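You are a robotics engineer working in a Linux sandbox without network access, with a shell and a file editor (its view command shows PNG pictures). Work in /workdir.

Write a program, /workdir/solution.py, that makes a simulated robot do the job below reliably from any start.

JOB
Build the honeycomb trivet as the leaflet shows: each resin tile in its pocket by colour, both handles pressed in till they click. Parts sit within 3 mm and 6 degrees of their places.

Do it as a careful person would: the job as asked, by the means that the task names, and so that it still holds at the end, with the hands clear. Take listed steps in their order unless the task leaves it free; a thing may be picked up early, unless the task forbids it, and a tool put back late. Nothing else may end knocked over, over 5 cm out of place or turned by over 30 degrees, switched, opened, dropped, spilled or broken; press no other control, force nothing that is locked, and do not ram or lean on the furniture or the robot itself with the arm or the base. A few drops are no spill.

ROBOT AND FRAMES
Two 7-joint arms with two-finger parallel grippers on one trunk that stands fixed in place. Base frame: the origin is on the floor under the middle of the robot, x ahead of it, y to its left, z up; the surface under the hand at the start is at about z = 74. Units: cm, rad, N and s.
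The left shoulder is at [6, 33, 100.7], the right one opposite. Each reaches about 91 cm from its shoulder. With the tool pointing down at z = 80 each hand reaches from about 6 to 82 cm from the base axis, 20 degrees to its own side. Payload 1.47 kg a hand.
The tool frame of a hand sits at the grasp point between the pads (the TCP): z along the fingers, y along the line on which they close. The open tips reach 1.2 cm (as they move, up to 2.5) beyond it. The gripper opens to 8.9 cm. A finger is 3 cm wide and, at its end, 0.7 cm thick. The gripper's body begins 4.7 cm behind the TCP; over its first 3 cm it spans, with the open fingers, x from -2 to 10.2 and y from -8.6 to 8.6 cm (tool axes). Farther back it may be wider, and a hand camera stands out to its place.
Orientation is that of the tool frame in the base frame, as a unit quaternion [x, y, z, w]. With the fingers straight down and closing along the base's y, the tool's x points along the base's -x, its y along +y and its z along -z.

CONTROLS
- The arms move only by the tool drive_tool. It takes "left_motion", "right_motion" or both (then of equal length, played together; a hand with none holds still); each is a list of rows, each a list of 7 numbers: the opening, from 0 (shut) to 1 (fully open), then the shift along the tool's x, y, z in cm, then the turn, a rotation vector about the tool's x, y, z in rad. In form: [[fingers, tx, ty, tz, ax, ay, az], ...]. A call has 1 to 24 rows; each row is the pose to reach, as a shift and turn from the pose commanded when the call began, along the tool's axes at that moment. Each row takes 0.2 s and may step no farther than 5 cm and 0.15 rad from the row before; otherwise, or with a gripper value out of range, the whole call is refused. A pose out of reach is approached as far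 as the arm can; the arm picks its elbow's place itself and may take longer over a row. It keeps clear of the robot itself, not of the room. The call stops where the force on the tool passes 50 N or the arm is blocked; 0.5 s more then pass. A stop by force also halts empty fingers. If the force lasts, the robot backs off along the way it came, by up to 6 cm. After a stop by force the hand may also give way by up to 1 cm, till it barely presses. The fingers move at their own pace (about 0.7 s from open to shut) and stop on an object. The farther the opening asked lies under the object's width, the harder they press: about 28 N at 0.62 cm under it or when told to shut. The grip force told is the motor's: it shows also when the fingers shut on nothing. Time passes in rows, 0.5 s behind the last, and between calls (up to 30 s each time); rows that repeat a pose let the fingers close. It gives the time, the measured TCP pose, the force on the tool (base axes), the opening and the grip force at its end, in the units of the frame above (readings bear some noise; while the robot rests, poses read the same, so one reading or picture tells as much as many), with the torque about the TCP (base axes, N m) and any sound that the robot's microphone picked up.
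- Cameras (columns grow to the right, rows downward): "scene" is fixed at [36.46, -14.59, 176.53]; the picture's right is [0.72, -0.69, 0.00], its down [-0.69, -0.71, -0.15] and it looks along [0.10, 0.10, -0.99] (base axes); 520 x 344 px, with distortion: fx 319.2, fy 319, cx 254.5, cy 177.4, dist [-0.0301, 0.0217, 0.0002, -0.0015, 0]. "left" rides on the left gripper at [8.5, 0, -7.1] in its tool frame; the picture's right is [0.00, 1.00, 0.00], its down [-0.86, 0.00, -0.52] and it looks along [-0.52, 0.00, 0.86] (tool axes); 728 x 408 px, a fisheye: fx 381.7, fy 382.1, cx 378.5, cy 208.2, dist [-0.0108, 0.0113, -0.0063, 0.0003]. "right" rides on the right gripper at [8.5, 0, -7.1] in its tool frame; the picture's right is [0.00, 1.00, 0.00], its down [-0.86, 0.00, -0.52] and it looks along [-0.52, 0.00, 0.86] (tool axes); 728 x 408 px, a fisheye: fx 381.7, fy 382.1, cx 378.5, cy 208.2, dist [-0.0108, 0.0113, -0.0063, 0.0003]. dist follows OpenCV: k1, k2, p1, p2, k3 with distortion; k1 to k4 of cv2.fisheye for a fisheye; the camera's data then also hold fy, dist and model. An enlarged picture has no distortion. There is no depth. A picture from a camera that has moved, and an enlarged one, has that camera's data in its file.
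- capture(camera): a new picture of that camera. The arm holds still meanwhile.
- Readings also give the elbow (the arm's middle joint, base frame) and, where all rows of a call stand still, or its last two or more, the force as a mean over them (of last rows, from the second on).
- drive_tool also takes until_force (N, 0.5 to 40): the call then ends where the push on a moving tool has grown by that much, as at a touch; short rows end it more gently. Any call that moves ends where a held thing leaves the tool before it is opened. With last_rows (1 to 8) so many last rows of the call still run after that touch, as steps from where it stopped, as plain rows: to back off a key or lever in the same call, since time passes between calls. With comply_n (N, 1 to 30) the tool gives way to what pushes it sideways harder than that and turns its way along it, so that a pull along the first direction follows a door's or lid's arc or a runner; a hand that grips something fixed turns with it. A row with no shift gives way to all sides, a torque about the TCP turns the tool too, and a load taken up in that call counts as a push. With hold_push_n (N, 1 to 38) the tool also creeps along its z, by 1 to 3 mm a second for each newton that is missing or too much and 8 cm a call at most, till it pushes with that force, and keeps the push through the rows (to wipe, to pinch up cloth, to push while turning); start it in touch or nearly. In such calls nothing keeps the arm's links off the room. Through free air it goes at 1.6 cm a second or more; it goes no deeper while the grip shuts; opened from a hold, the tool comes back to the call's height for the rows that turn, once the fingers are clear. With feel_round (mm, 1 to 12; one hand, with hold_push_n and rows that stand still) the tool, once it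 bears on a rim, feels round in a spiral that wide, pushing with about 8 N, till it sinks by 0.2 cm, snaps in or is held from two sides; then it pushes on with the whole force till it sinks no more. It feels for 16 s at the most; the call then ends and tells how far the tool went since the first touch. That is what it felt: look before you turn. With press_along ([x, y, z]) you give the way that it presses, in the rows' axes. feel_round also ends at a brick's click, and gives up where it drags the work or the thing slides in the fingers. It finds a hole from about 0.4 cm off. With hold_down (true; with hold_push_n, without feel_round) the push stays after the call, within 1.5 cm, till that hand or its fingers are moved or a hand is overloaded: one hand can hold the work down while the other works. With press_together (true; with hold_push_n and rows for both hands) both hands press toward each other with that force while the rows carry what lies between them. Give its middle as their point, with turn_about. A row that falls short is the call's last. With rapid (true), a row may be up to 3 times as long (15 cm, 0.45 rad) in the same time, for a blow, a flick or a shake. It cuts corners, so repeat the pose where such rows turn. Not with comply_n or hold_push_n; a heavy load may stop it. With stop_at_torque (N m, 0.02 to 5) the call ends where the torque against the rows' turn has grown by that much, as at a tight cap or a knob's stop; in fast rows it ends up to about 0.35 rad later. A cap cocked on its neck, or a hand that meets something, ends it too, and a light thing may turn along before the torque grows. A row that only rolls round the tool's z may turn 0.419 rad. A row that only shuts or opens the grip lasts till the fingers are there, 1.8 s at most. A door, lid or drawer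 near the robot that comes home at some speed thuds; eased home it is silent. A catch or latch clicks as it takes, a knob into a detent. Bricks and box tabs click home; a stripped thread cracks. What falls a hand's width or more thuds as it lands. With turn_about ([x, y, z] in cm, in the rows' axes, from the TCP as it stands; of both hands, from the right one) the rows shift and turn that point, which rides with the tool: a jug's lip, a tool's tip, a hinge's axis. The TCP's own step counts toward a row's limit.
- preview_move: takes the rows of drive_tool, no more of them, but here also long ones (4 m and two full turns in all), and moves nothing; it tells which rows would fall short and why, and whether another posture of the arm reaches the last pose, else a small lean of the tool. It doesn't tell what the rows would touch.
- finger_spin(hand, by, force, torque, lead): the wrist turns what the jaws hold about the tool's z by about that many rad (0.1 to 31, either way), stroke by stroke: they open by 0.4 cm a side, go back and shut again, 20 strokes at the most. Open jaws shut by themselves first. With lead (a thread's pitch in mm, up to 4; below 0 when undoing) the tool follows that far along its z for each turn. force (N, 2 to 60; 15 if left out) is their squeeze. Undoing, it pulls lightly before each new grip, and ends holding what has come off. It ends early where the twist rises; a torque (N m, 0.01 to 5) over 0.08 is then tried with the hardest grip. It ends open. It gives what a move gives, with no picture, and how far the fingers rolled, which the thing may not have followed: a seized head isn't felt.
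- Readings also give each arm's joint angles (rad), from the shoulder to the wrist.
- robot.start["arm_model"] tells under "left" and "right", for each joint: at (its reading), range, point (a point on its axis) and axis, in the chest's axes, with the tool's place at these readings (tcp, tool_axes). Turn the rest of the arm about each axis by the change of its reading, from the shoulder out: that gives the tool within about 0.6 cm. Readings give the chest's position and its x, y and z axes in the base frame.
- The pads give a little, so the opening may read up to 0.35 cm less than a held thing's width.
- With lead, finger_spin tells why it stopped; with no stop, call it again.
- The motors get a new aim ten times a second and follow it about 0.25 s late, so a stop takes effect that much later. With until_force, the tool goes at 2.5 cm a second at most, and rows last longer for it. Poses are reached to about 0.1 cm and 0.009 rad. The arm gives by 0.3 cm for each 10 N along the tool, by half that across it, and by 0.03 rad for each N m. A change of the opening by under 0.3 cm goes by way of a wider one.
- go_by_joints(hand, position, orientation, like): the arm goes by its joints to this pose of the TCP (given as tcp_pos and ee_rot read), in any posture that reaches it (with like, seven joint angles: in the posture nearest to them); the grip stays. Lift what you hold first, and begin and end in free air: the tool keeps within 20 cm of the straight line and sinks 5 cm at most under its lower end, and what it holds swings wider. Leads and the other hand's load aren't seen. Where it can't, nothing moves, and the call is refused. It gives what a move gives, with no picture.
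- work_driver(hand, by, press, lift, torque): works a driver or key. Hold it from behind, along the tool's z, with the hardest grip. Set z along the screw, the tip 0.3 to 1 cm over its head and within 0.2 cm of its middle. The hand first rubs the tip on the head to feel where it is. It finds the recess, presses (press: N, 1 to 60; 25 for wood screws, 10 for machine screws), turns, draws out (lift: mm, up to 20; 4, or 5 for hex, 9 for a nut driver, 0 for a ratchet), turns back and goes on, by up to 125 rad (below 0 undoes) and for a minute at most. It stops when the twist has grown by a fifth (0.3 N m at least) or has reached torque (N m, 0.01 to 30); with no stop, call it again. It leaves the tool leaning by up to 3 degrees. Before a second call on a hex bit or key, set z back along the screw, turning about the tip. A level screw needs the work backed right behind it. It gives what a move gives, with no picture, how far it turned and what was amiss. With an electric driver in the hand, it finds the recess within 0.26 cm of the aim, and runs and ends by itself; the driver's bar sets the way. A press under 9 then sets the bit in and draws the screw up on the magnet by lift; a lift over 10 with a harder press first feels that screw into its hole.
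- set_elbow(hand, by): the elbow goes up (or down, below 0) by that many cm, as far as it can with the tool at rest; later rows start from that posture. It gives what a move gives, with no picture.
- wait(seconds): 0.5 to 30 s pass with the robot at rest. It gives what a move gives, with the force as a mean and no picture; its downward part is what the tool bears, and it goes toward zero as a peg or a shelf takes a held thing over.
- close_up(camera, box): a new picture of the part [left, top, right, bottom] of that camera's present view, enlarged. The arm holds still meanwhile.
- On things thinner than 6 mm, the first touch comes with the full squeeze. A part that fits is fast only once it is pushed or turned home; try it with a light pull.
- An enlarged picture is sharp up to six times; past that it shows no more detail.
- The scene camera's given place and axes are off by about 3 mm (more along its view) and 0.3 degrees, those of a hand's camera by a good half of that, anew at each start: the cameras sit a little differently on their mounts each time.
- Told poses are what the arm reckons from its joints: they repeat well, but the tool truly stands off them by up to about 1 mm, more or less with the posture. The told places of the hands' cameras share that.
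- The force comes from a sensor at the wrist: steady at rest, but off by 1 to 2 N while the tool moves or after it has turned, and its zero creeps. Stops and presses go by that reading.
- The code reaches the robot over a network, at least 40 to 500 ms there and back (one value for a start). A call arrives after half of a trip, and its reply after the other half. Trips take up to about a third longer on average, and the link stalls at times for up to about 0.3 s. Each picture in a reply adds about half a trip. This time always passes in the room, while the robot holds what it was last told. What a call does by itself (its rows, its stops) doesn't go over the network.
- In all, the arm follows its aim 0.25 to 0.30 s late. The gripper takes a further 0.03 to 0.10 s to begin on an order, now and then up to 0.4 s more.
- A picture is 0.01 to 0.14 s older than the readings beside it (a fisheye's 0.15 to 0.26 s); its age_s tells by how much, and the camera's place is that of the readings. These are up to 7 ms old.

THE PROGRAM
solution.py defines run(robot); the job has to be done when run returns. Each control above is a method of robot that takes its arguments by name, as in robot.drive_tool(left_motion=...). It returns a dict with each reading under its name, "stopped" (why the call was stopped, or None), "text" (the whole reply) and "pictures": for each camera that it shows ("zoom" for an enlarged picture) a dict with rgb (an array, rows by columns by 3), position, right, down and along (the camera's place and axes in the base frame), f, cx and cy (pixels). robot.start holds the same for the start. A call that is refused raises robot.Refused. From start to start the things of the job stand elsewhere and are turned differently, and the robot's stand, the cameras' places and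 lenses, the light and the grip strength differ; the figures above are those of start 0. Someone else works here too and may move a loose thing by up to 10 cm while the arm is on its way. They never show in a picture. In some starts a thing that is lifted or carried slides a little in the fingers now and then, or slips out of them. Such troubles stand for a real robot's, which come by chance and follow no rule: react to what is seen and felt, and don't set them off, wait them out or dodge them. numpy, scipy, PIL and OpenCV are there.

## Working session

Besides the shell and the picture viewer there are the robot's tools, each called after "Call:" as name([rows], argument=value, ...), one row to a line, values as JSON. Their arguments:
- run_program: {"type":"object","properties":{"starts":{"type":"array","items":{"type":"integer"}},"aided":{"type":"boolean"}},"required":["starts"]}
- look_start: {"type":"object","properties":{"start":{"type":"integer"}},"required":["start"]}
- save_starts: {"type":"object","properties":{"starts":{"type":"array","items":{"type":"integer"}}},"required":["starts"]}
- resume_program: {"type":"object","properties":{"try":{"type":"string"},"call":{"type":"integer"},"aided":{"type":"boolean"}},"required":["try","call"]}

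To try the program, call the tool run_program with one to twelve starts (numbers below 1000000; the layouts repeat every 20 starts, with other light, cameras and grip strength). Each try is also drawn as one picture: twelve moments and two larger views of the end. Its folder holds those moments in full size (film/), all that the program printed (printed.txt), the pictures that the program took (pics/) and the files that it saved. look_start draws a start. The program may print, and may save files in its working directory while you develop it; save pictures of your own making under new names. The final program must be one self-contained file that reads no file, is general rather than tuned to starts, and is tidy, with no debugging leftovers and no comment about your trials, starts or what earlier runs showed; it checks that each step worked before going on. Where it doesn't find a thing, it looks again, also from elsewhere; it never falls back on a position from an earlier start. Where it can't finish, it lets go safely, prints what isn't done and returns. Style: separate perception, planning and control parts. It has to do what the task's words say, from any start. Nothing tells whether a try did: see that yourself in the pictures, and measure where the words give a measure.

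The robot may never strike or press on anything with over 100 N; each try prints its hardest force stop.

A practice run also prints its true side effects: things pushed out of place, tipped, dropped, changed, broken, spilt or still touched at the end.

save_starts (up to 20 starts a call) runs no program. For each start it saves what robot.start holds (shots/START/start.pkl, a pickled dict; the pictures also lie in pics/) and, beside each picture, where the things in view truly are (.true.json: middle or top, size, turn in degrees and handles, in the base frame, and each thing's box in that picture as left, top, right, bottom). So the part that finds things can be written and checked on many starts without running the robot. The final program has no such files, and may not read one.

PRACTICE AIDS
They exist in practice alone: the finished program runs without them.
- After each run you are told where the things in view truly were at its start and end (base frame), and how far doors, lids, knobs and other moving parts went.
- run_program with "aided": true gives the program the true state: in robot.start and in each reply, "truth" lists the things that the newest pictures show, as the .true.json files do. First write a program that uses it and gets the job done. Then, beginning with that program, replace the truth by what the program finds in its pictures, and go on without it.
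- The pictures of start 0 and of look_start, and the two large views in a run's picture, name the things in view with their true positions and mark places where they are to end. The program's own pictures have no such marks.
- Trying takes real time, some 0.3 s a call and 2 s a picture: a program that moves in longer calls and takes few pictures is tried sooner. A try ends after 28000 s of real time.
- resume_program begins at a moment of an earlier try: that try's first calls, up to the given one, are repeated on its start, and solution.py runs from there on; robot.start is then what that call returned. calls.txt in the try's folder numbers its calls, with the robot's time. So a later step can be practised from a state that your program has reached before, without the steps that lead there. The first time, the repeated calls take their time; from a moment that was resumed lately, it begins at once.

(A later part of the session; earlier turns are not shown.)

View /workdir/w/scene6.png

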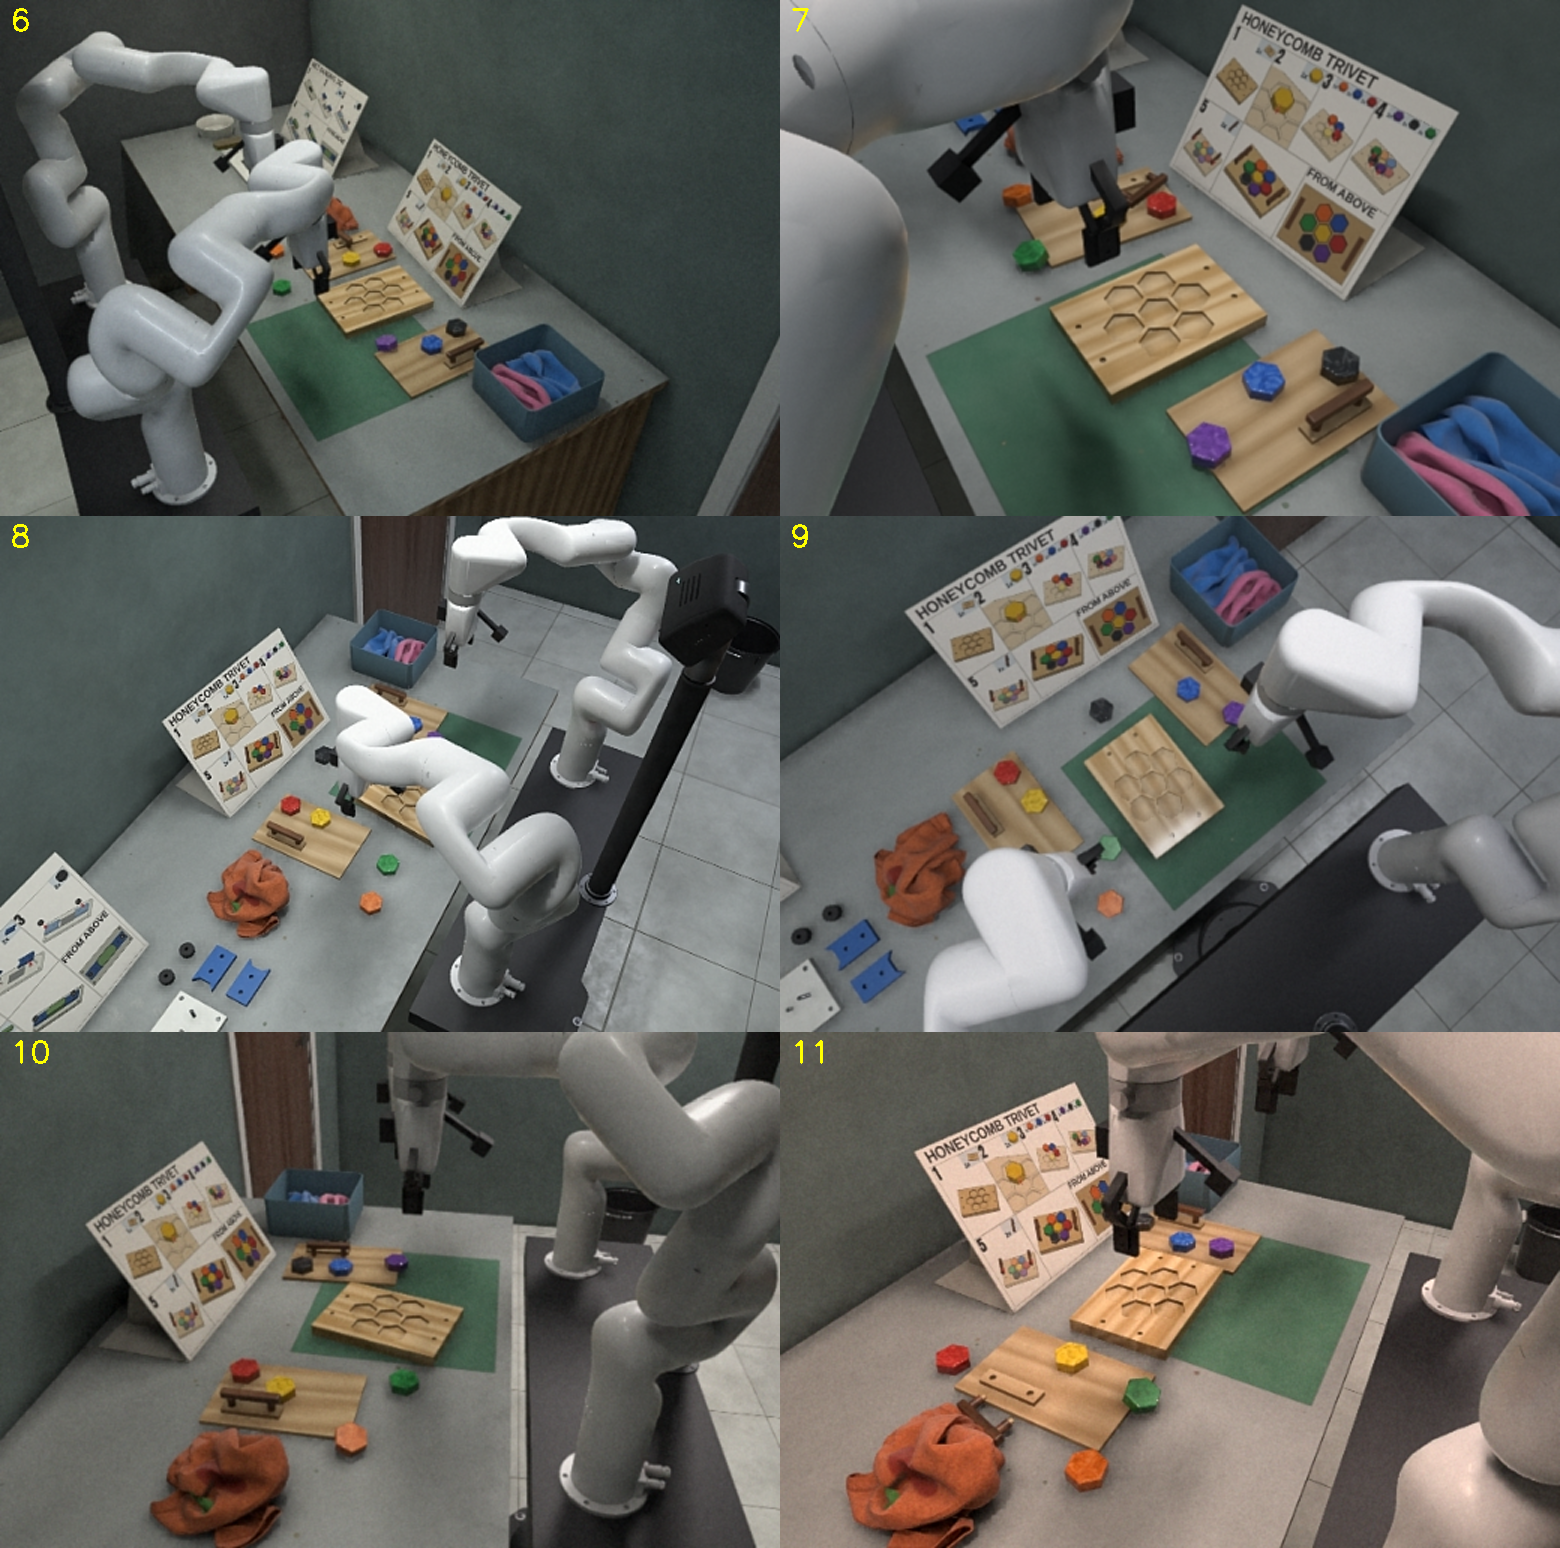

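View /workdir/w/scene12.png

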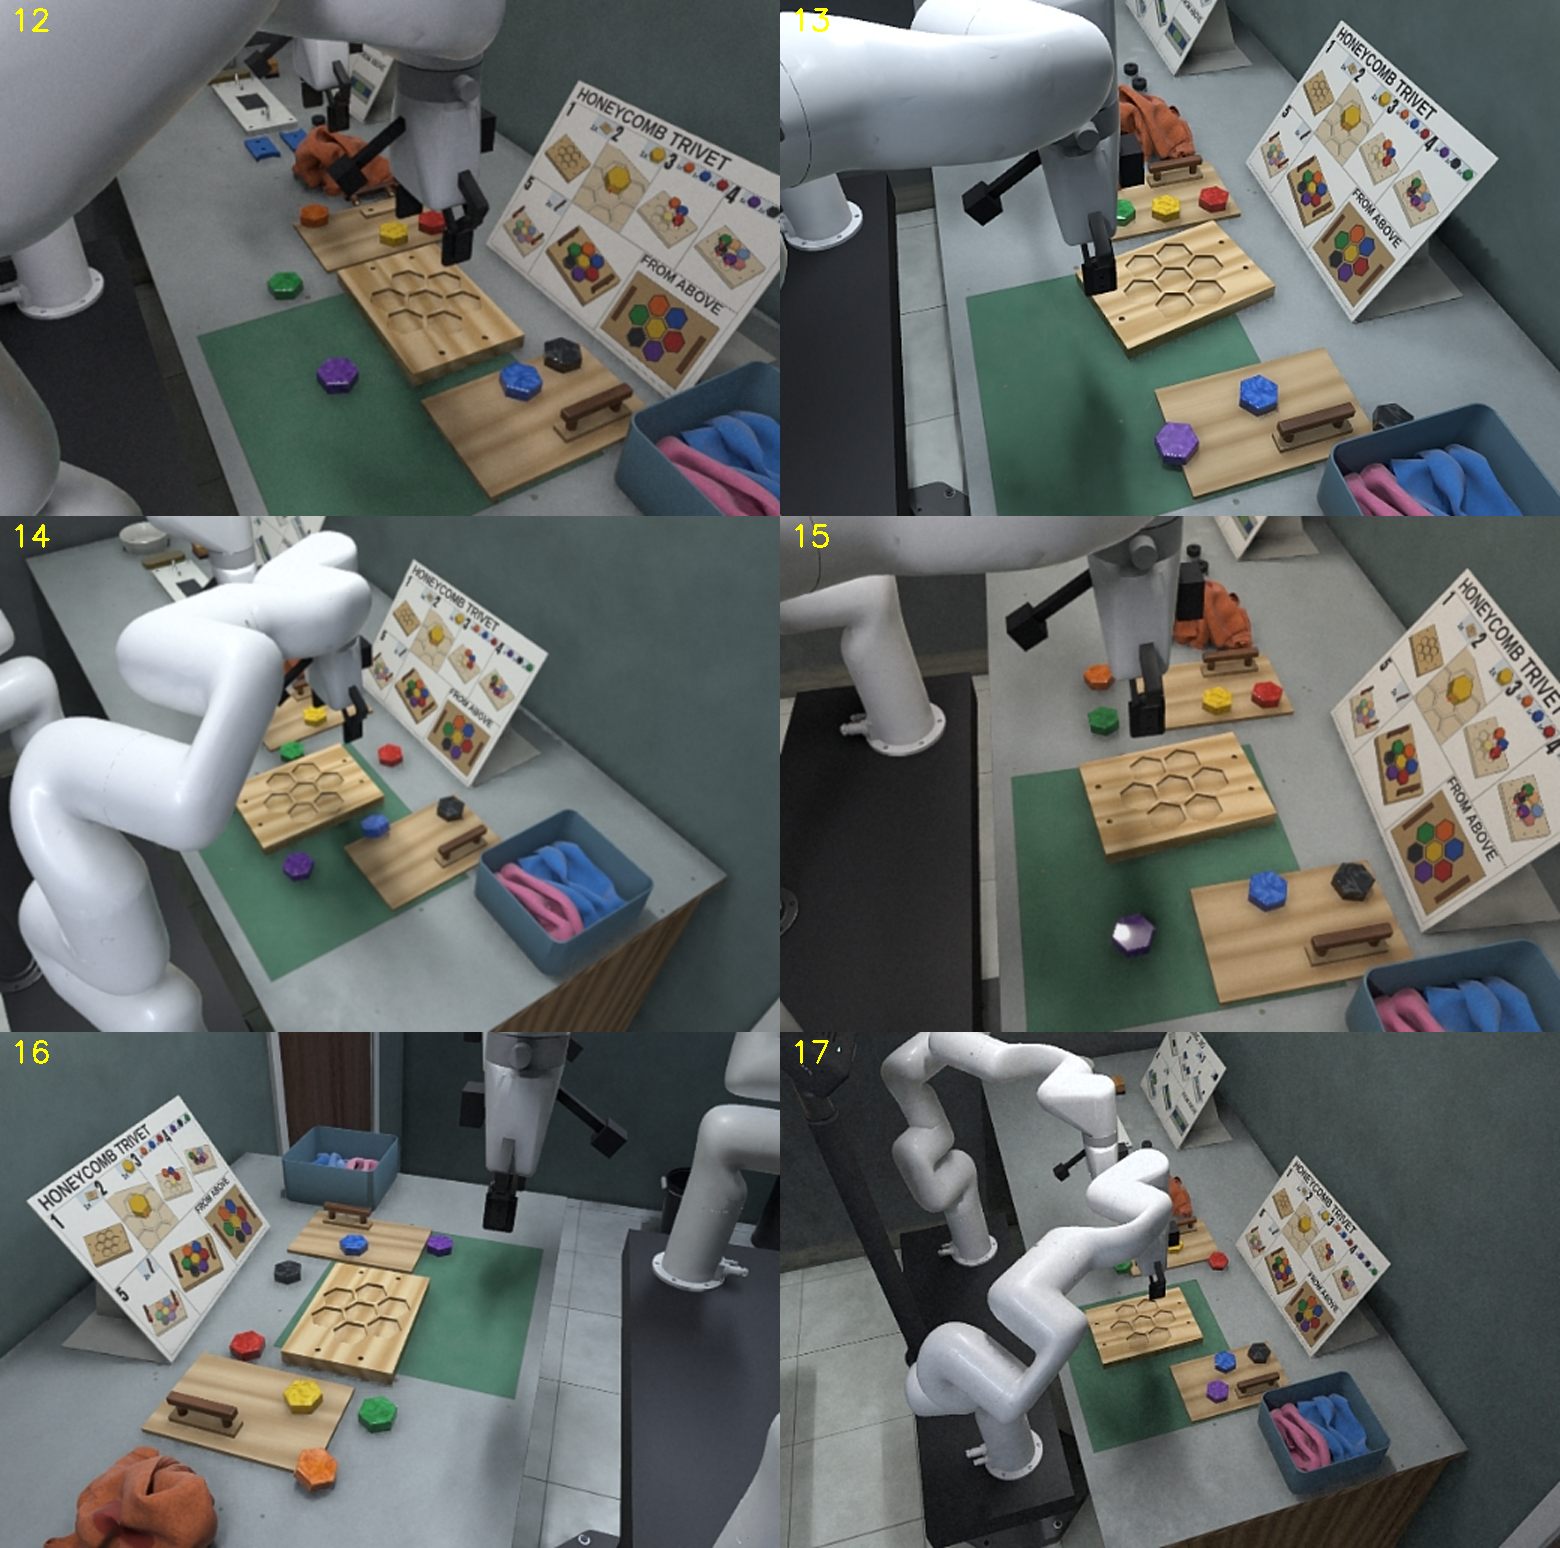

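```bash
cd /workdir; python3 -c "
import json,pickle
for s in range(20):
    d=pickle.load(open(f'shots/{s}/start.pkl','rb'))
    T={}
    for c in ('scene','left','right'):
        for t in json.load(open(f'shots/{s}/pics/000_{c}.true.json'))['things']:
            T[(t['name'],tuple(t.get('centre',t.get('top',[]))))]=t
    print('==',s,d['left_tcp_pos'],d['right_tcp_pos'],d['chest position'],d['chest axes'][0],d['pictures']['scene']['position'], d['pictures']['scene']['rgb'].shape,d['pictures']['left']['rgb'].shape,d['pictures']['left']['f'],d['pictures']['left']['model'])
    for k,t in T.items(): print('   ',k[0],k[1],t.get('size'),t.get('yaw'),t.get('foot_top_z'))
"
```

```text
== 0 [44.94, 11.03, 103.37] [42.0, -19.7, 103.98] [0.02, -0.0, 100.72] [1.0, 0.0004, 0.0] [ 36.46 -14.59 176.53] (344, 520, 3) (408, 728, 3) 381.7 fisheye
    trivet base (50.5, -5.6, 75.3) [25.0, 17.5, 2.6] 163.0 [74.0, 76.6]
    red resin tile (73.1, 9.9, 75.9) [4.8, 5.5, 2.0] -91.0 [74.9, 76.9]
    blue resin tile (61.2, -24.6, 75.9) [4.8, 5.5, 2.0] 129.0 [74.9, 76.9]
    orange resin tile (56.6, 22.3, 75.9) [4.8, 5.5, 2.0] 29.0 [74.9, 76.9]
    green resin tile (45.2, 13.9, 75.0) [4.8, 5.5, 2.0] 176.0 [74.0, 76.0]
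    black resin tile (70.8, -11.9, 75.0) [4.8, 5.5, 2.0] 72.0 [74.0, 76.0]
    purple resin tile (46.4, -27.0, 75.0) [4.8, 5.5, 2.0] -98.0 [74.0, 76.0]
    yellow resin tile (62.3, 13.2, 75.9) [4.8, 5.5, 2.0] -79.0 [74.9, 76.9]
    walnut handle (66.8, 22.0, 77.1) [1.6, 10.0, 3.8] -90.0 [75.2, 79.0]
    walnut handle (66.8, -34.0, 77.1) [1.6, 10.0, 3.8] -90.0 [75.2, 79.0]
    four-tile board (62.3, 17.5, 74.9) [16.0, 25.0, 1.8] -90.0 [74.0, 75.8]
    three-tile board (62.3, -29.5, 74.9) [16.0, 25.0, 1.8] -90.0 [74.0, 75.8]
    orange t-shirt (65.3, 38.3, 77.1) None None None
== 1 [43.61, 15.36, 103.73] [42.21, -18.94, 101.95] [0.0, 0.01, 100.7] [1.0, 0.0004, 0.0] [ 16.61  74.34 134.9 ] (344, 520, 3) (408, 728, 3) 381.7 fisheye
    trivet base (53.8, -4.0, 75.3) [25.0, 17.5, 2.6] -170.0 [74.0, 76.6]
    red resin tile (67.2, 11.5, 75.0) [4.8, 5.5, 2.0] 8.0 [74.0, 76.0]
    blue resin tile (49.1, -22.4, 75.9) [4.8, 5.5, 2.0] -10.0 [74.9, 76.9]
    orange resin tile (37.1, 29.7, 75.0) [4.8, 5.5, 2.0] 15.0 [74.0, 76.0]
    green resin tile (35.9, 16.0, 75.0) [4.8, 5.5, 2.0] -97.0 [74.0, 76.0]
    black resin tile (66.0, -20.2, 75.9) [4.8, 5.5, 2.0] -107.0 [74.9, 76.9]
    purple resin tile (34.3, -22.3, 75.0) [4.8, 5.5, 2.0] 19.0 [74.0, 76.0]
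    yellow resin tile (58.0, 20.9, 75.9) [4.8, 5.5, 2.0] 146.0 [74.9, 76.9]
    walnut handle (61.8, 27.0, 77.1) [1.6, 10.0, 3.8] -90.0 [75.2, 79.0]
    walnut handle (61.8, -29.0, 77.1) [1.6, 10.0, 3.8] -90.0 [75.2, 79.0]
    three-tile board (57.3, -24.5, 74.9) [16.0, 25.0, 1.8] -90.0 [74.0, 75.8]
    four-tile board (57.3, 22.5, 74.9) [16.0, 25.0, 1.8] -90.0 [74.0, 75.8]
    orange t-shirt (60.3, 43.3, 77.1) None None None
    pink polishing cloth (64.7, -45.2, 76.5) None None None
== 2 [44.38, 13.23, 100.03] [35.79, -15.87, 109.36] [0.0, -0.0, 100.7] [1.0, 0.0, 0.0] [ 20.74 -71.79 143.65] (344, 520, 3) (408, 728, 3) 381.7 fisheye
    trivet base (59.0, -6.0, 75.3) [25.0, 17.5, 2.6] -90.0 [74.0, 76.6]
    red resin tile (72.0, 14.2, 75.9) [4.8, 5.5, 2.0] 150.0 [74.9, 76.9]
    blue resin tile (60.7, -24.9, 75.9) [4.8, 5.5, 2.0] -18.0 [74.9, 76.9]
    orange resin tile (41.7, 25.7, 75.0) [4.8, 5.5, 2.0] -11.0 [74.0, 76.0]
    green resin tile (54.2, 11.1, 75.9) [4.8, 5.5, 2.0] -103.0 [74.9, 76.9]
    black resin tile (71.2, -25.9, 75.9) [4.8, 5.5, 2.0] -107.0 [74.9, 76.9]
    purple resin tile (39.1, -26.3, 75.0) [4.8, 5.5, 2.0] -134.0 [74.0, 76.0]
    yellow resin tile (63.1, 18.1, 75.9) [4.8, 5.5, 2.0] -159.0 [74.9, 76.9]
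    walnut handle (65.8, 27.5, 75.0) [1.6, 10.0, 3.8] 62.0 [73.7, 76.4]
    walnut handle (67.0, -34.7, 77.1) [1.6, 10.0, 3.8] -90.0 [75.2, 79.0]
    four-tile board (62.3, 17.5, 74.9) [16.0, 25.0, 1.8] -90.0 [74.0, 75.8]
    orange t-shirt (65.4, 38.3, 77.1) None None None
== 3 [43.72, 15.23, 101.89] [41.16, -21.14, 109.43] [0.01, -0.01, 100.7] [1.0, 0.0004, 0.0] [ 15.53 -70.28 140.24] (344, 520, 3) (408, 728, 3) 381.7 fisheye
    trivet base (56.9, -6.6, 75.3) [25.0, 17.5, 2.6] -19.0 [74.0, 76.6]
    red resin tile (71.0, 13.2, 75.9) [4.8, 5.5, 2.0] -90.0 [74.9, 76.9]
    blue resin tile (62.1, -23.8, 75.9) [4.8, 5.5, 2.0] -67.0 [74.9, 76.9]
    orange resin tile (43.3, 25.6, 75.0) [4.8, 5.5, 2.0] 19.0 [74.0, 76.0]
    green resin tile (52.0, 12.6, 75.9) [4.8, 5.5, 2.0] -113.0 [74.9, 76.9]
    black resin tile (71.0, -25.2, 75.9) [4.8, 5.5, 2.0] -107.0 [74.9, 76.9]
    purple resin tile (42.6, -27.3, 75.0) [4.8, 5.5, 2.0] -178.0 [74.0, 76.0]
    yellow resin tile (63.3, 13.1, 75.9) [4.8, 5.5, 2.0] -79.0 [74.9, 76.9]
    walnut handle (65.3, 22.3, 76.8) [1.6, 10.0, 3.8] 149.0 [74.9, 78.7]
    walnut handle (68.4, -34.0, 76.8) [1.6, 10.0, 3.8] 130.0 [74.9, 78.7]
    four-tile board (62.3, 17.5, 74.9) [16.0, 25.0, 1.8] -90.0 [74.0, 75.8]
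    orange t-shirt (65.3, 38.3, 77.1) None None None
    three-tile board (62.3, -29.5, 74.9) [16.0, 25.0, 1.8] -90.0 [74.0, 75.8]
== 4 [43.17, 16.74, 100.82] [42.09, -19.18, 102.15] [-0.01, 0.01, 100.69] [1.0, 0.0004, 0.0] [ 33.36  -1.84 178.24] (344, 520, 3) (408, 728, 3) 381.7 fisheye
    trivet base (55.3, -6.2, 75.3) [25.0, 17.5, 2.6] -98.0 [74.0, 76.6]
    red resin tile (66.0, 13.2, 75.9) [4.8, 5.5, 2.0] -90.0 [74.9, 76.9]
    blue resin tile (56.3, -28.4, 75.9) [4.8, 5.5, 2.0] 2.0 [74.9, 76.9]
    orange resin tile (35.7, 24.9, 75.0) [4.8, 5.5, 2.0] 89.0 [74.0, 76.0]
    green resin tile (35.6, 17.2, 75.0) [4.8, 5.5, 2.0] -106.0 [74.0, 76.0]
    black resin tile (66.0, -25.2, 75.9) [4.8, 5.5, 2.0] -107.0 [74.9, 76.9]
    purple resin tile (37.9, -13.1, 75.0) [4.8, 5.5, 2.0] 176.0 [74.0, 76.0]
    yellow resin tile (58.4, 12.9, 75.9) [4.8, 5.5, 2.0] 161.0 [74.9, 76.9]
    walnut handle (61.8, 22.0, 77.1) [1.6, 10.0, 3.8] -90.0 [75.2, 79.0]
    walnut handle (61.8, -34.0, 77.1) [1.6, 10.0, 3.8] -90.0 [75.2, 79.0]
    four-tile board (57.3, 17.5, 74.9) [16.0, 25.0, 1.8] -90.0 [74.0, 75.8]
    three-tile board (57.3, -29.5, 74.9) [16.0, 25.0, 1.8] -90.0 [74.0, 75.8]
    orange t-shirt (60.3, 38.3, 77.1) None None None
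== 5 [45.97, 65.68, 98.77] [42.8, -17.57, 107.64] [0.0, 0.0, 100.71] [1.0, 0.0004, 0.0] [ 10.63 101.13 189.39] (344, 520, 3) (408, 728, 3) 381.7 fisheye
    trivet base (65.6, -6.9, 75.3) [25.0, 17.5, 2.6] -88.0 [74.0, 76.6]
    red resin tile (76.0, 11.9, 75.9) [4.8, 5.5, 2.0] -95.0 [74.9, 76.9]
    blue resin tile (67.3, -25.2, 75.9) [4.8, 5.5, 2.0] -76.0 [74.9, 76.9]
    orange resin tile (62.6, 21.7, 75.9) [4.8, 5.5, 2.0] -108.0 [74.9, 76.9]
    green resin tile (50.5, 17.2, 75.0) [4.8, 5.5, 2.0] 78.0 [74.0, 76.0]
    black resin tile (76.0, -25.2, 75.9) [4.8, 5.5, 2.0] -107.0 [74.9, 76.9]
    purple resin tile (47.8, -23.4, 75.0) [4.8, 5.5, 2.0] 168.0 [74.0, 76.0]
    yellow resin tile (68.0, 10.9, 75.9) [4.8, 5.5, 2.0] 84.0 [74.9, 76.9]
    walnut handle (73.8, 21.1, 76.8) [1.6, 10.0, 3.8] 179.0 [74.9, 78.7]
    walnut handle (71.8, -34.0, 77.1) [1.6, 10.0, 3.8] -90.0 [75.2, 79.0]
    jig jaw (59.2, 56.7, 74.6) [9.1, 5.2, 1.2] 90.0 [74.0, 75.2]
    jig jaw (67.5, 57.4, 74.6) [9.1, 5.2, 1.2] -90.0 [74.0, 75.2]
    clamp knob (75.0, 57.0, 75.0) [3.2, 3.2, 2.0] 90.0 [74.0, 76.0]
    orange t-shirt (70.3, 38.3, 77.1) None None None
    three-tile board (67.3, -29.5, 74.9) [16.0, 25.0, 1.8] -90.0 [74.0, 75.8]
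== 6 [44.57, 12.54, 105.98] [39.92, -23.41, 104.7] [-0.01, 0.0, 100.71] [1.0, 0.0004, 0.0] [  -1.9  -124.2   186.08] (344, 520, 3) (408, 728, 3) 381.7 fisheye
    trivet base (64.5, -5.0, 75.3) [25.0, 17.5, 2.6] -1.0 [74.0, 76.6]
    red resin tile (77.3, 12.8, 75.9) [4.8, 5.5, 2.0] -123.0 [74.9, 76.9]
    blue resin tile (67.7, -26.9, 75.9) [4.8, 5.5, 2.0] 78.0 [74.9, 76.9]
    orange resin tile (51.1, 28.7, 75.0) [4.8, 5.5, 2.0] -17.0 [74.0, 76.0]
    green resin tile (46.1, 12.2, 75.0) [4.8, 5.5, 2.0] 99.0 [74.0, 76.0]
    black resin tile (76.2, -24.9, 75.9) [4.8, 5.5, 2.0] -105.0 [74.9, 76.9]
    purple resin tile (58.8, -20.9, 75.7) [4.8, 5.5, 2.0] -77.0 [73.9, 77.5]
    yellow resin tile (67.3, 13.2, 75.9) [4.8, 5.5, 2.0] -79.0 [74.9, 76.9]
    walnut handle (69.7, 23.0, 76.4) [1.6, 10.0, 3.8] -177.0 [73.8, 79.0]
    walnut handle (72.3, -33.8, 77.1) [1.6, 10.0, 3.8] -88.0 [75.2, 79.0]
    four-tile board (67.3, 17.5, 74.9) [16.0, 25.0, 1.8] -90.0 [74.0, 75.8]
    three-tile board (67.6, -29.4, 74.9) [16.0, 25.0, 1.8] -88.0 [74.0, 75.8]
== 7 [41.88, 19.67, 106.07] [36.23, -14.87, 108.83] [-0.02, -0.0, 100.68] [1.0, 0.0004, 0.0] [ 17.62 -57.43 146.99] (344, 520, 3) (408, 728, 3) 381.7 fisheye
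    trivet base (52.2, -3.1, 75.3) [25.0, 17.5, 2.6] 0.0 [74.0, 76.6]
    red resin tile (65.7, 17.0, 75.9) [4.8, 5.5, 2.0] -94.0 [74.9, 76.9]
    blue resin tile (57.3, -20.2, 75.9) [4.8, 5.5, 2.0] -76.0 [74.9, 76.9]
    orange resin tile (46.9, 33.0, 75.5) [4.8, 5.5, 2.0] 36.0 [73.8, 77.2]
    green resin tile (42.5, 18.0, 75.5) [4.8, 5.5, 2.0] -3.0 [74.0, 77.0]
    black resin tile (67.3, -23.7, 75.9) [4.8, 5.5, 2.0] 14.0 [74.9, 76.9]
    purple resin tile (46.0, -24.0, 75.9) [4.8, 5.5, 2.0] 159.0 [74.9, 76.9]
    yellow resin tile (57.1, 19.0, 75.9) [4.8, 5.5, 2.0] -6.0 [74.9, 76.9]
    walnut handle (65.6, 23.2, 75.7) [1.6, 10.0, 3.8] -72.0 [74.9, 76.5]
    walnut handle (61.8, -29.0, 77.1) [1.6, 10.0, 3.8] -90.0 [75.2, 79.0]
    four-tile board (57.4, 21.9, 74.9) [16.0, 25.0, 1.8] -94.0 [74.0, 75.8]
    orange t-shirt (60.3, 43.3, 77.1) None None None
    three-tile board (57.3, -24.5, 74.9) [16.0, 25.0, 1.8] -90.0 [74.0, 75.8]
== 8 [42.12, 19.17, 101.21] [39.21, -24.59, 108.88] [0.01, 0.01, 100.7] [1.0, 0.0004, 0.0] [ -3.45  95.95 213.51] (344, 520, 3) (408, 728, 3) 381.7 fisheye
    trivet base (40.1, -3.4, 75.3) [25.0, 17.5, 2.6] 171.0 [74.0, 76.6]
    red resin tile (66.0, 13.2, 75.9) [4.8, 5.5, 2.0] -90.0 [74.9, 76.9]
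    blue resin tile (51.0, -26.8, 75.9) [4.8, 5.5, 2.0] -80.0 [74.9, 76.9]
    orange resin tile (35.0, 28.0, 75.0) [4.8, 5.5, 2.0] -42.0 [74.0, 76.0]
    green resin tile (36.3, 17.0, 75.0) [4.8, 5.5, 2.0] 126.0 [74.0, 76.0]
    black resin tile (67.8, -6.1, 75.0) [4.8, 5.5, 2.0] 92.0 [74.0, 76.0]
    purple resin tile (43.3, -24.6, 75.6) [4.8, 5.5, 2.0] -164.0 [73.9, 77.3]
    yellow resin tile (57.3, 13.2, 75.9) [4.8, 5.5, 2.0] -79.0 [74.9, 76.9]
    walnut handle (61.8, 22.0, 77.1) [1.6, 10.0, 3.8] -90.0 [75.2, 79.0]
    walnut handle (61.8, -34.0, 77.1) [1.6, 10.0, 3.8] -90.0 [75.2, 79.0]
    four-tile board (57.3, 17.5, 74.9) [16.0, 25.0, 1.8] -90.0 [74.0, 75.8]
    orange t-shirt (60.3, 38.3, 77.1) None None None
    three-tile board (57.3, -29.5, 74.9) [16.0, 25.0, 1.8] -90.0 [74.0, 75.8]
== 9 [42.08, 19.19, 102.29] [41.91, -19.67, 102.7] [0.0, -0.01, 100.7] [1.0, 0.0004, 0.0] [ 33.37   7.9  174.53] (344, 520, 3) (408, 728, 3) 381.7 fisheye
    trivet base (49.9, -3.8, 75.3) [25.0, 17.5, 2.6] 178.0 [74.0, 76.6]
    red resin tile (71.0, 18.2, 75.9) [4.8, 5.5, 2.0] -90.0 [74.9, 76.9]
    blue resin tile (61.4, -22.8, 75.9) [4.8, 5.5, 2.0] 44.0 [74.9, 76.9]
    orange resin tile (36.6, 18.0, 75.0) [4.8, 5.5, 2.0] 44.0 [74.0, 76.0]
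    green resin tile (45.5, 11.4, 75.0) [4.8, 5.5, 2.0] -166.0 [74.0, 76.0]
    black resin tile (69.8, -5.4, 75.0) [4.8, 5.5, 2.0] -16.0 [74.0, 76.0]
    purple resin tile (50.9, -26.9, 75.9) [4.8, 5.5, 2.0] 123.0 [74.9, 76.9]
    yellow resin tile (62.5, 17.3, 75.9) [4.8, 5.5, 2.0] 22.0 [74.9, 76.9]
    walnut handle (66.8, 27.0, 77.1) [1.6, 10.0, 3.8] -90.0 [75.2, 79.0]
    walnut handle (67.2, -29.2, 77.1) [1.6, 10.0, 3.8] -86.0 [75.2, 79.0]
    four-tile board (62.3, 22.5, 74.9) [16.0, 25.0, 1.8] -90.0 [74.0, 75.8]
    three-tile board (62.4, -25.0, 74.9) [16.0, 25.0, 1.8] -86.0 [74.0, 75.8]
    orange t-shirt (65.3, 43.3, 77.1) None None None
== 10 [37.2, 12.16, 109.31] [42.77, -17.75, 106.03] [-0.01, 0.0, 100.69] [1.0, 0.0004, 0.0] [ 26.84 107.37 151.08] (344, 520, 3) (408, 728, 3) 381.7 fisheye
    trivet base (43.6, -2.0, 75.3) [25.0, 17.5, 2.6] 166.0 [74.0, 76.6]
    red resin tile (66.0, 18.2, 75.9) [4.8, 5.5, 2.0] -90.0 [74.9, 76.9]
    blue resin tile (57.2, -20.2, 75.9) [4.8, 5.5, 2.0] -73.0 [74.9, 76.9]
    orange resin tile (44.3, 31.5, 75.6) [4.8, 5.5, 2.0] 134.0 [74.0, 77.3]
    green resin tile (38.1, 15.6, 75.0) [4.8, 5.5, 2.0] -99.0 [74.0, 76.0]
    black resin tile (65.9, -19.8, 75.9) [4.8, 5.5, 2.0] -104.0 [74.9, 76.9]
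    purple resin tile (45.4, -24.4, 75.9) [4.8, 5.5, 2.0] 27.0 [74.9, 76.9]
    yellow resin tile (58.4, 22.0, 75.9) [4.8, 5.5, 2.0] -96.0 [74.9, 76.9]
    walnut handle (61.8, 27.0, 77.1) [1.6, 10.0, 3.8] -90.0 [75.2, 79.0]
    walnut handle (61.2, -26.0, 76.8) [1.6, 10.0, 3.8] 97.0 [74.9, 78.7]
    three-tile board (57.4, -24.5, 74.9) [16.0, 25.0, 1.8] -87.0 [74.0, 75.8]
    four-tile board (57.3, 22.5, 74.9) [16.0, 25.0, 1.8] -90.0 [74.0, 75.8]
== 11 [44.77, 11.76, 101.39] [40.69, -22.02, 108.42] [-0.0, -0.01, 100.69] [1.0, 0.0004, 0.0] [ 14.86  65.24 135.77] (344, 520, 3) (408, 728, 3) 381.7 fisheye
    trivet base (54.3, -6.6, 75.3) [25.0, 17.5, 2.6] -88.0 [74.0, 76.6]
    red resin tile (73.7, 21.3, 75.0) [4.8, 5.5, 2.0] -135.0 [74.0, 76.0]
    blue resin tile (57.3, -25.2, 75.9) [4.8, 5.5, 2.0] -76.0 [74.9, 76.9]
    orange resin tile (44.3, 28.8, 75.0) [4.8, 5.5, 2.0] 133.0 [74.0, 76.0]
    green resin tile (44.2, 15.0, 75.7) [4.8, 5.5, 2.0] 135.0 [73.6, 77.8]
    black resin tile (68.4, -28.6, 75.9) [4.8, 5.5, 2.0] -176.0 [74.9, 76.9]
    purple resin tile (49.5, -26.8, 75.9) [4.8, 5.5, 2.0] 83.0 [74.9, 76.9]
    yellow resin tile (57.3, 13.2, 75.9) [4.8, 5.5, 2.0] -79.0 [74.9, 76.9]
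    walnut handle (61.2, 27.9, 75.3) [1.6, 10.0, 3.8] -125.0 [74.0, 76.5]
    walnut handle (61.8, -34.0, 77.1) [1.6, 10.0, 3.8] -90.0 [75.2, 79.0]
    four-tile board (57.3, 17.5, 74.9) [16.0, 25.0, 1.8] -90.0 [74.0, 75.8]
    three-tile board (57.3, -29.5, 74.9) [16.0, 25.0, 1.8] -90.0 [74.0, 75.8]
    orange t-shirt (60.3, 38.3, 77.1) None None None
== 12 [47.68, 24.15, 99.57] [44.5, -12.63, 101.35] [0.0, -0.01, 100.7] [1.0, 0.0, 0.0] [ 14.65 -63.21 138.57] (344, 520, 3) (408, 728, 3) 381.7 fisheye
    trivet base (54.0, 4.0, 75.3) [25.0, 17.5, 2.6] -90.0 [74.0, 76.6]
    red resin tile (66.0, 23.2, 75.9) [4.8, 5.5, 2.0] -90.0 [74.9, 76.9]
    blue resin tile (57.3, -15.2, 75.9) [4.8, 5.5, 2.0] -76.0 [74.9, 76.9]
    orange resin tile (48.5, 34.3, 75.9) [4.8, 5.5, 2.0] 96.0 [74.9, 76.9]
    green resin tile (37.4, 18.5, 75.0) [4.8, 5.5, 2.0] 127.0 [74.0, 76.0]
    black resin tile (65.2, -13.6, 75.9) [4.8, 5.5, 2.0] -153.0 [74.9, 76.9]
    purple resin tile (37.0, -3.0, 75.0) [4.8, 5.5, 2.0] -52.0 [74.0, 76.0]
    yellow resin tile (58.4, 22.9, 75.9) [4.8, 5.5, 2.0] -27.0 [74.9, 76.9]
    walnut handle (61.4, 37.9, 75.2) [1.6, 10.0, 3.8] 56.0 [73.7, 76.6]
    walnut handle (61.8, -24.0, 77.1) [1.6, 10.0, 3.8] -90.0 [75.2, 79.0]
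    four-tile board (57.3, 27.5, 74.9) [16.0, 25.0, 1.8] -90.0 [74.0, 75.8]
    three-tile board (57.3, -19.5, 74.9) [16.0, 25.0, 1.8] -90.0 [74.0, 75.8]
    orange t-shirt (60.3, 48.3, 77.1) None None None
    trivet leaflet (82.3, -5.4, 87.3) [42.0, 19.3, 26.5] -88.0 [74.0, 100.5]
    pink polishing cloth (64.7, -40.2, 76.5) None None None
    laundry basket (69.0, -40.5, 79.0) [20.0, 21.0, 10.0] -90.0 [74.0, 84.0]
== 13 [41.22, 21.02, 102.33] [42.68, -17.84, 103.12] [-0.0, -0.01, 100.69] [1.0, 0.0004, 0.0] [ 34.48 -68.37 149.94] (344, 520, 3) (408, 728, 3) 381.7 fisheye
    trivet base (58.3, 1.1, 75.3) [25.0, 17.5, 2.6] 12.0 [74.0, 76.6]
    red resin tile (71.0, 18.2, 75.9) [4.8, 5.5, 2.0] -90.0 [74.9, 76.9]
    blue resin tile (62.3, -22.1, 75.9) [4.8, 5.5, 2.0] 36.0 [74.9, 76.9]
    orange resin tile (55.1, 28.8, 75.9) [4.8, 5.5, 2.0] 154.0 [74.9, 76.9]
    green resin tile (54.5, 19.5, 75.9) [4.8, 5.5, 2.0] 5.0 [74.9, 76.9]
    black resin tile (77.2, -30.9, 75.5) [4.8, 5.5, 2.0] 89.0 [74.0, 77.0]
    purple resin tile (49.9, -25.7, 75.9) [4.8, 5.5, 2.0] 66.0 [74.9, 76.9]
    yellow resin tile (62.3, 18.2, 75.9) [4.8, 5.5, 2.0] -79.0 [74.9, 76.9]
    walnut handle (66.8, 27.0, 77.1) [1.6, 10.0, 3.8] -90.0 [75.2, 79.0]
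    walnut handle (66.8, -29.0, 77.1) [1.6, 10.0, 3.8] -90.0 [75.2, 79.0]
    four-tile board (62.3, 22.5, 74.9) [16.0, 25.0, 1.8] -90.0 [74.0, 75.8]
    three-tile board (62.3, -24.5, 74.9) [16.0, 25.0, 1.8] -90.0 [74.0, 75.8]
    orange t-shirt (65.3, 43.3, 77.1) None None None
== 14 [43.93, 25.59, 101.96] [46.07, -4.16, 103.43] [0.01, -0.0, 100.71] [1.0, 0.0, 0.0] [  8.66 -76.67 170.41] (344, 520, 3) (408, 728, 3) 381.7 fisheye
    trivet base (44.7, 8.6, 75.3) [25.0, 17.5, 2.6] 180.0 [74.0, 76.6]
    red resin tile (65.0, 9.9, 75.0) [4.8, 5.5, 2.0] -84.0 [74.0, 76.0]
    blue resin tile (51.9, -5.6, 75.8) [4.8, 5.5, 2.0] 106.0 [73.8, 77.8]
    orange resin tile (46.4, 41.1, 75.7) [4.8, 5.5, 2.0] -54.0 [73.7, 77.8]
    green resin tile (48.3, 21.2, 75.0) [4.8, 5.5, 2.0] 94.0 [74.0, 76.0]
    black resin tile (66.2, -9.4, 75.9) [4.8, 5.5, 2.0] -106.0 [74.9, 76.9]
    purple resin tile (35.9, -5.9, 75.0) [4.8, 5.5, 2.0] 133.0 [74.0, 76.0]
    yellow resin tile (57.3, 28.2, 75.9) [4.8, 5.5, 2.0] -79.0 [74.9, 76.9]
    walnut handle (61.8, 37.0, 77.1) [1.6, 10.0, 3.8] -90.0 [75.2, 79.0]
    walnut handle (62.1, -18.3, 77.1) [1.6, 10.0, 3.8] -89.0 [75.2, 79.0]
    four-tile board (57.3, 32.5, 74.9) [16.0, 25.0, 1.8] -90.0 [74.0, 75.8]
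    three-tile board (57.5, -13.9, 74.9) [16.0, 25.0, 1.8] -89.0 [74.0, 75.8]
    orange t-shirt (60.3, 53.3, 77.1) None None None
    trivet leaflet (82.5, 15.4, 87.3) [42.0, 19.3, 26.5] -89.0 [74.0, 100.5]
== 15 [38.89, 25.05, 106.32] [38.8, -5.42, 109.04] [-0.01, -0.0, 100.69] [1.0, 0.0, 0.0] [ 31.5  -53.01 149.2 ] (344, 520, 3) (408, 728, 3) 381.7 fisheye
    trivet base (46.2, 9.9, 75.3) [25.0, 17.5, 2.6] 6.0 [74.0, 76.6]
    red resin tile (66.0, 28.2, 75.9) [4.8, 5.5, 2.0] -90.0 [74.9, 76.9]
    blue resin tile (54.5, -9.4, 75.9) [4.8, 5.5, 2.0] 38.0 [74.9, 76.9]
    orange resin tile (38.8, 39.3, 75.0) [4.8, 5.5, 2.0] -98.0 [74.0, 76.0]
    green resin tile (38.0, 27.9, 75.0) [4.8, 5.5, 2.0] 61.0 [74.0, 76.0]
    black resin tile (66.0, -10.2, 75.9) [4.8, 5.5, 2.0] -107.0 [74.9, 76.9]
    purple resin tile (36.4, -12.0, 75.0) [4.8, 5.5, 2.0] 155.0 [74.0, 76.0]
    yellow resin tile (57.3, 28.2, 75.9) [4.8, 5.5, 2.0] -79.0 [74.9, 76.9]
    walnut handle (61.8, 37.0, 77.1) [1.6, 10.0, 3.8] -90.0 [75.2, 79.0]
    walnut handle (61.8, -19.0, 77.1) [1.6, 10.0, 3.8] -90.0 [75.2, 79.0]
    four-tile board (57.3, 32.5, 74.9) [16.0, 25.0, 1.8] -90.0 [74.0, 75.8]
    three-tile board (57.3, -14.5, 74.9) [16.0, 25.0, 1.8] -90.0 [74.0, 75.8]
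== 16 [37.32, 11.92, 106.96] [42.87, -17.49, 107.65] [-0.01, 0.01, 100.71] [1.0, 0.0004, 0.0] [ 32.36  72.74 138.59] (344, 520, 3) (408, 728, 3) 381.7 fisheye
    trivet base (59.0, -0.5, 75.3) [25.0, 17.5, 2.6] 91.0 [74.0, 76.6]
    red resin tile (73.7, 11.2, 75.0) [4.8, 5.5, 2.0] -51.0 [74.0, 76.0]
    blue resin tile (67.3, -20.2, 75.9) [4.8, 5.5, 2.0] -76.0 [74.9, 76.9]
    orange resin tile (54.3, 30.2, 75.8) [4.8, 5.5, 2.0] 128.0 [73.6, 78.0]
    green resin tile (50.0, 18.6, 75.0) [4.8, 5.5, 2.0] -121.0 [74.0, 76.0]
    black resin tile (76.2, -9.2, 75.0) [4.8, 5.5, 2.0] -40.0 [74.0, 76.0]
    purple resin tile (51.9, -26.5, 75.0) [4.8, 5.5, 2.0] -113.0 [74.0, 76.0]
    yellow resin tile (60.7, 19.4, 75.9) [4.8, 5.5, 2.0] -73.0 [74.9, 76.9]
    walnut handle (71.8, 27.0, 77.1) [1.6, 10.0, 3.8] -90.0 [75.2, 79.0]
    walnut handle (71.8, -29.0, 77.1) [1.6, 10.0, 3.8] -90.0 [75.2, 79.0]
    three-tile board (67.3, -24.5, 74.9) [16.0, 25.0, 1.8] -90.0 [74.0, 75.8]
== 17 [38.54, 6.77, 106.27] [40.03, -23.11, 108.32] [0.0, 0.01, 100.7] [1.0, 0.0004, 0.0] [  14.33 -112.29  204.97] (344, 520, 3) (408, 728, 3) 381.7 fisheye
    trivet base (42.2, -8.5, 75.3) [25.0, 17.5, 2.6] 1.0 [74.0, 76.6]
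    red resin tile (67.8, 7.1, 75.5) [4.8, 5.5, 2.0] 9.0 [73.9, 77.0]
    blue resin tile (57.3, -25.2, 75.9) [4.8, 5.5, 2.0] -76.0 [74.9, 76.9]
    orange resin tile (45.9, 26.2, 75.7) [4.8, 5.5, 2.0] 163.0 [73.7, 77.7]
    green resin tile (43.0, 13.6, 75.5) [4.8, 5.5, 2.0] -47.0 [73.7, 77.3]
    black resin tile (66.0, -25.2, 75.9) [4.8, 5.5, 2.0] -107.0 [74.9, 76.9]
    purple resin tile (52.7, -32.4, 75.9) [4.8, 5.5, 2.0] -86.0 [74.9, 76.9]
    yellow resin tile (58.2, 16.2, 75.9) [4.8, 5.5, 2.0] 138.0 [74.9, 76.9]
    walnut handle (61.8, 22.0, 77.1) [1.6, 10.0, 3.8] -90.0 [75.2, 79.0]
    walnut handle (61.8, -34.0, 77.1) [1.6, 10.0, 3.8] -90.0 [75.2, 79.0]
    four-tile board (57.3, 17.5, 74.9) [16.0, 25.0, 1.8] -90.0 [74.0, 75.8]
    three-tile board (57.3, -29.5, 74.9) [16.0, 25.0, 1.8] -90.0 [74.0, 75.8]
== 18 [40.41, 22.55, 107.08] [43.11, -16.89, 106.74] [-0.01, 0.01, 100.71] [1.0, 0.0004, 0.0] [ 32.86  54.24 162.84] (344, 520, 3) (408, 728, 3) 381.7 fisheye
    trivet base (64.5, 4.1, 75.3) [25.0, 17.5, 2.6] -95.0 [74.0, 76.6]
    red resin tile (75.4, 25.0, 75.9) [4.8, 5.5, 2.0] -59.0 [74.9, 76.9]
    blue resin tile (67.7, -15.1, 75.9) [4.8, 5.5, 2.0] -78.0 [74.9, 76.9]
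    orange resin tile (60.7, 32.2, 75.9) [4.8, 5.5, 2.0] 74.0 [74.9, 76.9]
    green resin tile (46.8, 22.4, 75.0) [4.8, 5.5, 2.0] -115.0 [74.0, 76.0]
    black resin tile (76.4, -15.3, 75.9) [4.8, 5.5, 2.0] -109.0 [74.9, 76.9]
    purple resin tile (55.5, -20.0, 75.9) [4.8, 5.5, 2.0] 167.0 [74.9, 76.9]
    yellow resin tile (67.3, 23.2, 75.9) [4.8, 5.5, 2.0] -79.0 [74.9, 76.9]
    walnut handle (71.8, 32.0, 77.1) [1.6, 10.0, 3.8] -90.0 [75.2, 79.0]
    walnut handle (72.0, -24.0, 77.1) [1.6, 10.0, 3.8] -92.0 [75.2, 79.0]
    three-tile board (67.6, -19.4, 74.9) [16.0, 25.0, 1.8] -92.0 [74.0, 75.8]
    four-tile board (67.3, 27.5, 74.9) [16.0, 25.0, 1.8] -90.0 [74.0, 75.8]
== 19 [37.02, 27.74, 109.45] [45.81, -6.32, 99.44] [0.0, 0.01, 100.71] [1.0, 0.0004, 0.0] [ 33.24  76.25 145.93] (344, 520, 3) (408, 728, 3) 381.7 fisheye
    trivet base (54.2, 3.3, 75.3) [25.0, 17.5, 2.6] -90.0 [74.0, 76.6]
    red resin tile (67.2, 26.2, 75.9) [4.8, 5.5, 2.0] 106.0 [74.9, 76.9]
    blue resin tile (57.3, -15.2, 75.9) [4.8, 5.5, 2.0] -76.0 [74.9, 76.9]
    orange resin tile (51.8, 33.7, 75.9) [4.8, 5.5, 2.0] 47.0 [74.9, 76.9]
    green resin tile (32.8, 25.8, 75.0) [4.8, 5.5, 2.0] 46.0 [74.0, 76.0]
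    black resin tile (65.0, -16.3, 75.9) [4.8, 5.5, 2.0] -16.0 [74.9, 76.9]
    purple resin tile (37.3, -0.8, 75.0) [4.8, 5.5, 2.0] -146.0 [74.0, 76.0]
    yellow resin tile (57.8, 24.6, 75.9) [4.8, 5.5, 2.0] 16.0 [74.9, 76.9]
    walnut handle (61.8, 32.0, 77.1) [1.6, 10.0, 3.8] -90.0 [75.2, 79.0]
    walnut handle (61.8, -24.0, 77.1) [1.6, 10.0, 3.8] -90.0 [75.2, 79.0]
    three-tile board (57.3, -19.5, 74.9) [16.0, 25.0, 1.8] -90.0 [74.0, 75.8]
    four-tile board (57.3, 27.5, 74.9) [16.0, 25.0, 1.8] -90.0 [74.0, 75.8]
    trivet leaflet (83.6, -5.6, 87.3) [42.0, 19.3, 26.5] -94.0 [74.0, 100.5]
    orange t-shirt (60.3, 48.3, 77.1) None None None
```

```bash
cd /workdir; cat > w/tr.py <<'E'
import json,pickle
def truth(s):
    T={}
    for c in ('scene','left','right'):
        for t in json.load(open(f'/workdir/shots/{s}/pics/000_{c}.true.json'))['things']:
            T[(t['name'],tuple(t.get('centre',t.get('top',[]))))]=t
    return list(T.values())
def start(s): return pickle.load(open(f'/workdir/shots/{s}/start.pkl','rb'))
E
cd w; python3 -c "
from tr import *
import numpy as np,cv2
for s in range(20):
    print(s,[(t['name'].split()[0],t['tilt'],{k:v for k,v in t.items() if k not in ('name','centre','size','yaw','tilt','foot_top_z','box')}) for t in truth(s) if t.get('tilt',0)>0])
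ims=[]
for s,c in [(2,'left'),(3,'left'),(3,'right'),(5,'scene'),(6,'left'),(7,'left'),(10,'right'),(11,'left'),(12,'left'),(13,'right'),(11,'scene'),(1,'scene')]:
    im=start(s)['pictures'][c]['rgb'][:,:,::-1]
    ts=[t for t in json.load(open(f'../shots/{s}/pics/000_{c}.true.json'))['things'] if 'handle' in t['name'] and 'box' in t]
    t=max(ts,key=lambda t:t['centre'][1]*(1 if c!='right' else -1))
    b=t['box'];cx,cy=(b[0]+b[2])/2,(b[1]+b[3])/2
    p=cv2.resize(cv2.getRectSubPix(im.copy(),(120,120),(cx,cy)),None,fx=3,fy=3,interpolation=cv2.INTER_CUBIC)
    cv2.putText(p,str(s),(10,30),0,1,(0,255,255),2);ims.append(p)
cv2.imwrite('h.png',np.vstack([np.hstack(ims[i:i+4]) for i in (0,4,8)]))
"
```

```text
0 []
1 []
2 [('walnut', 84, {})]
3 []
4 []
5 []
6 [('purple', 18, {}), ('walnut', 8, {})]
7 [('orange', 11, {}), ('green', 12, {}), ('walnut', 90, {})]
8 [('purple', 14, {})]
9 []
10 [('orange', 17, {})]
11 [('green', 18, {}), ('walnut', 97, {})]
12 [('walnut', 81, {})]
13 [('black', 11, {})]
14 [('blue', 21, {}), ('orange', 18, {})]
15 []
16 [('orange', 21, {})]
17 [('red', 11, {}), ('orange', 18, {}), ('green', 13, {})]
18 []
19 []
```

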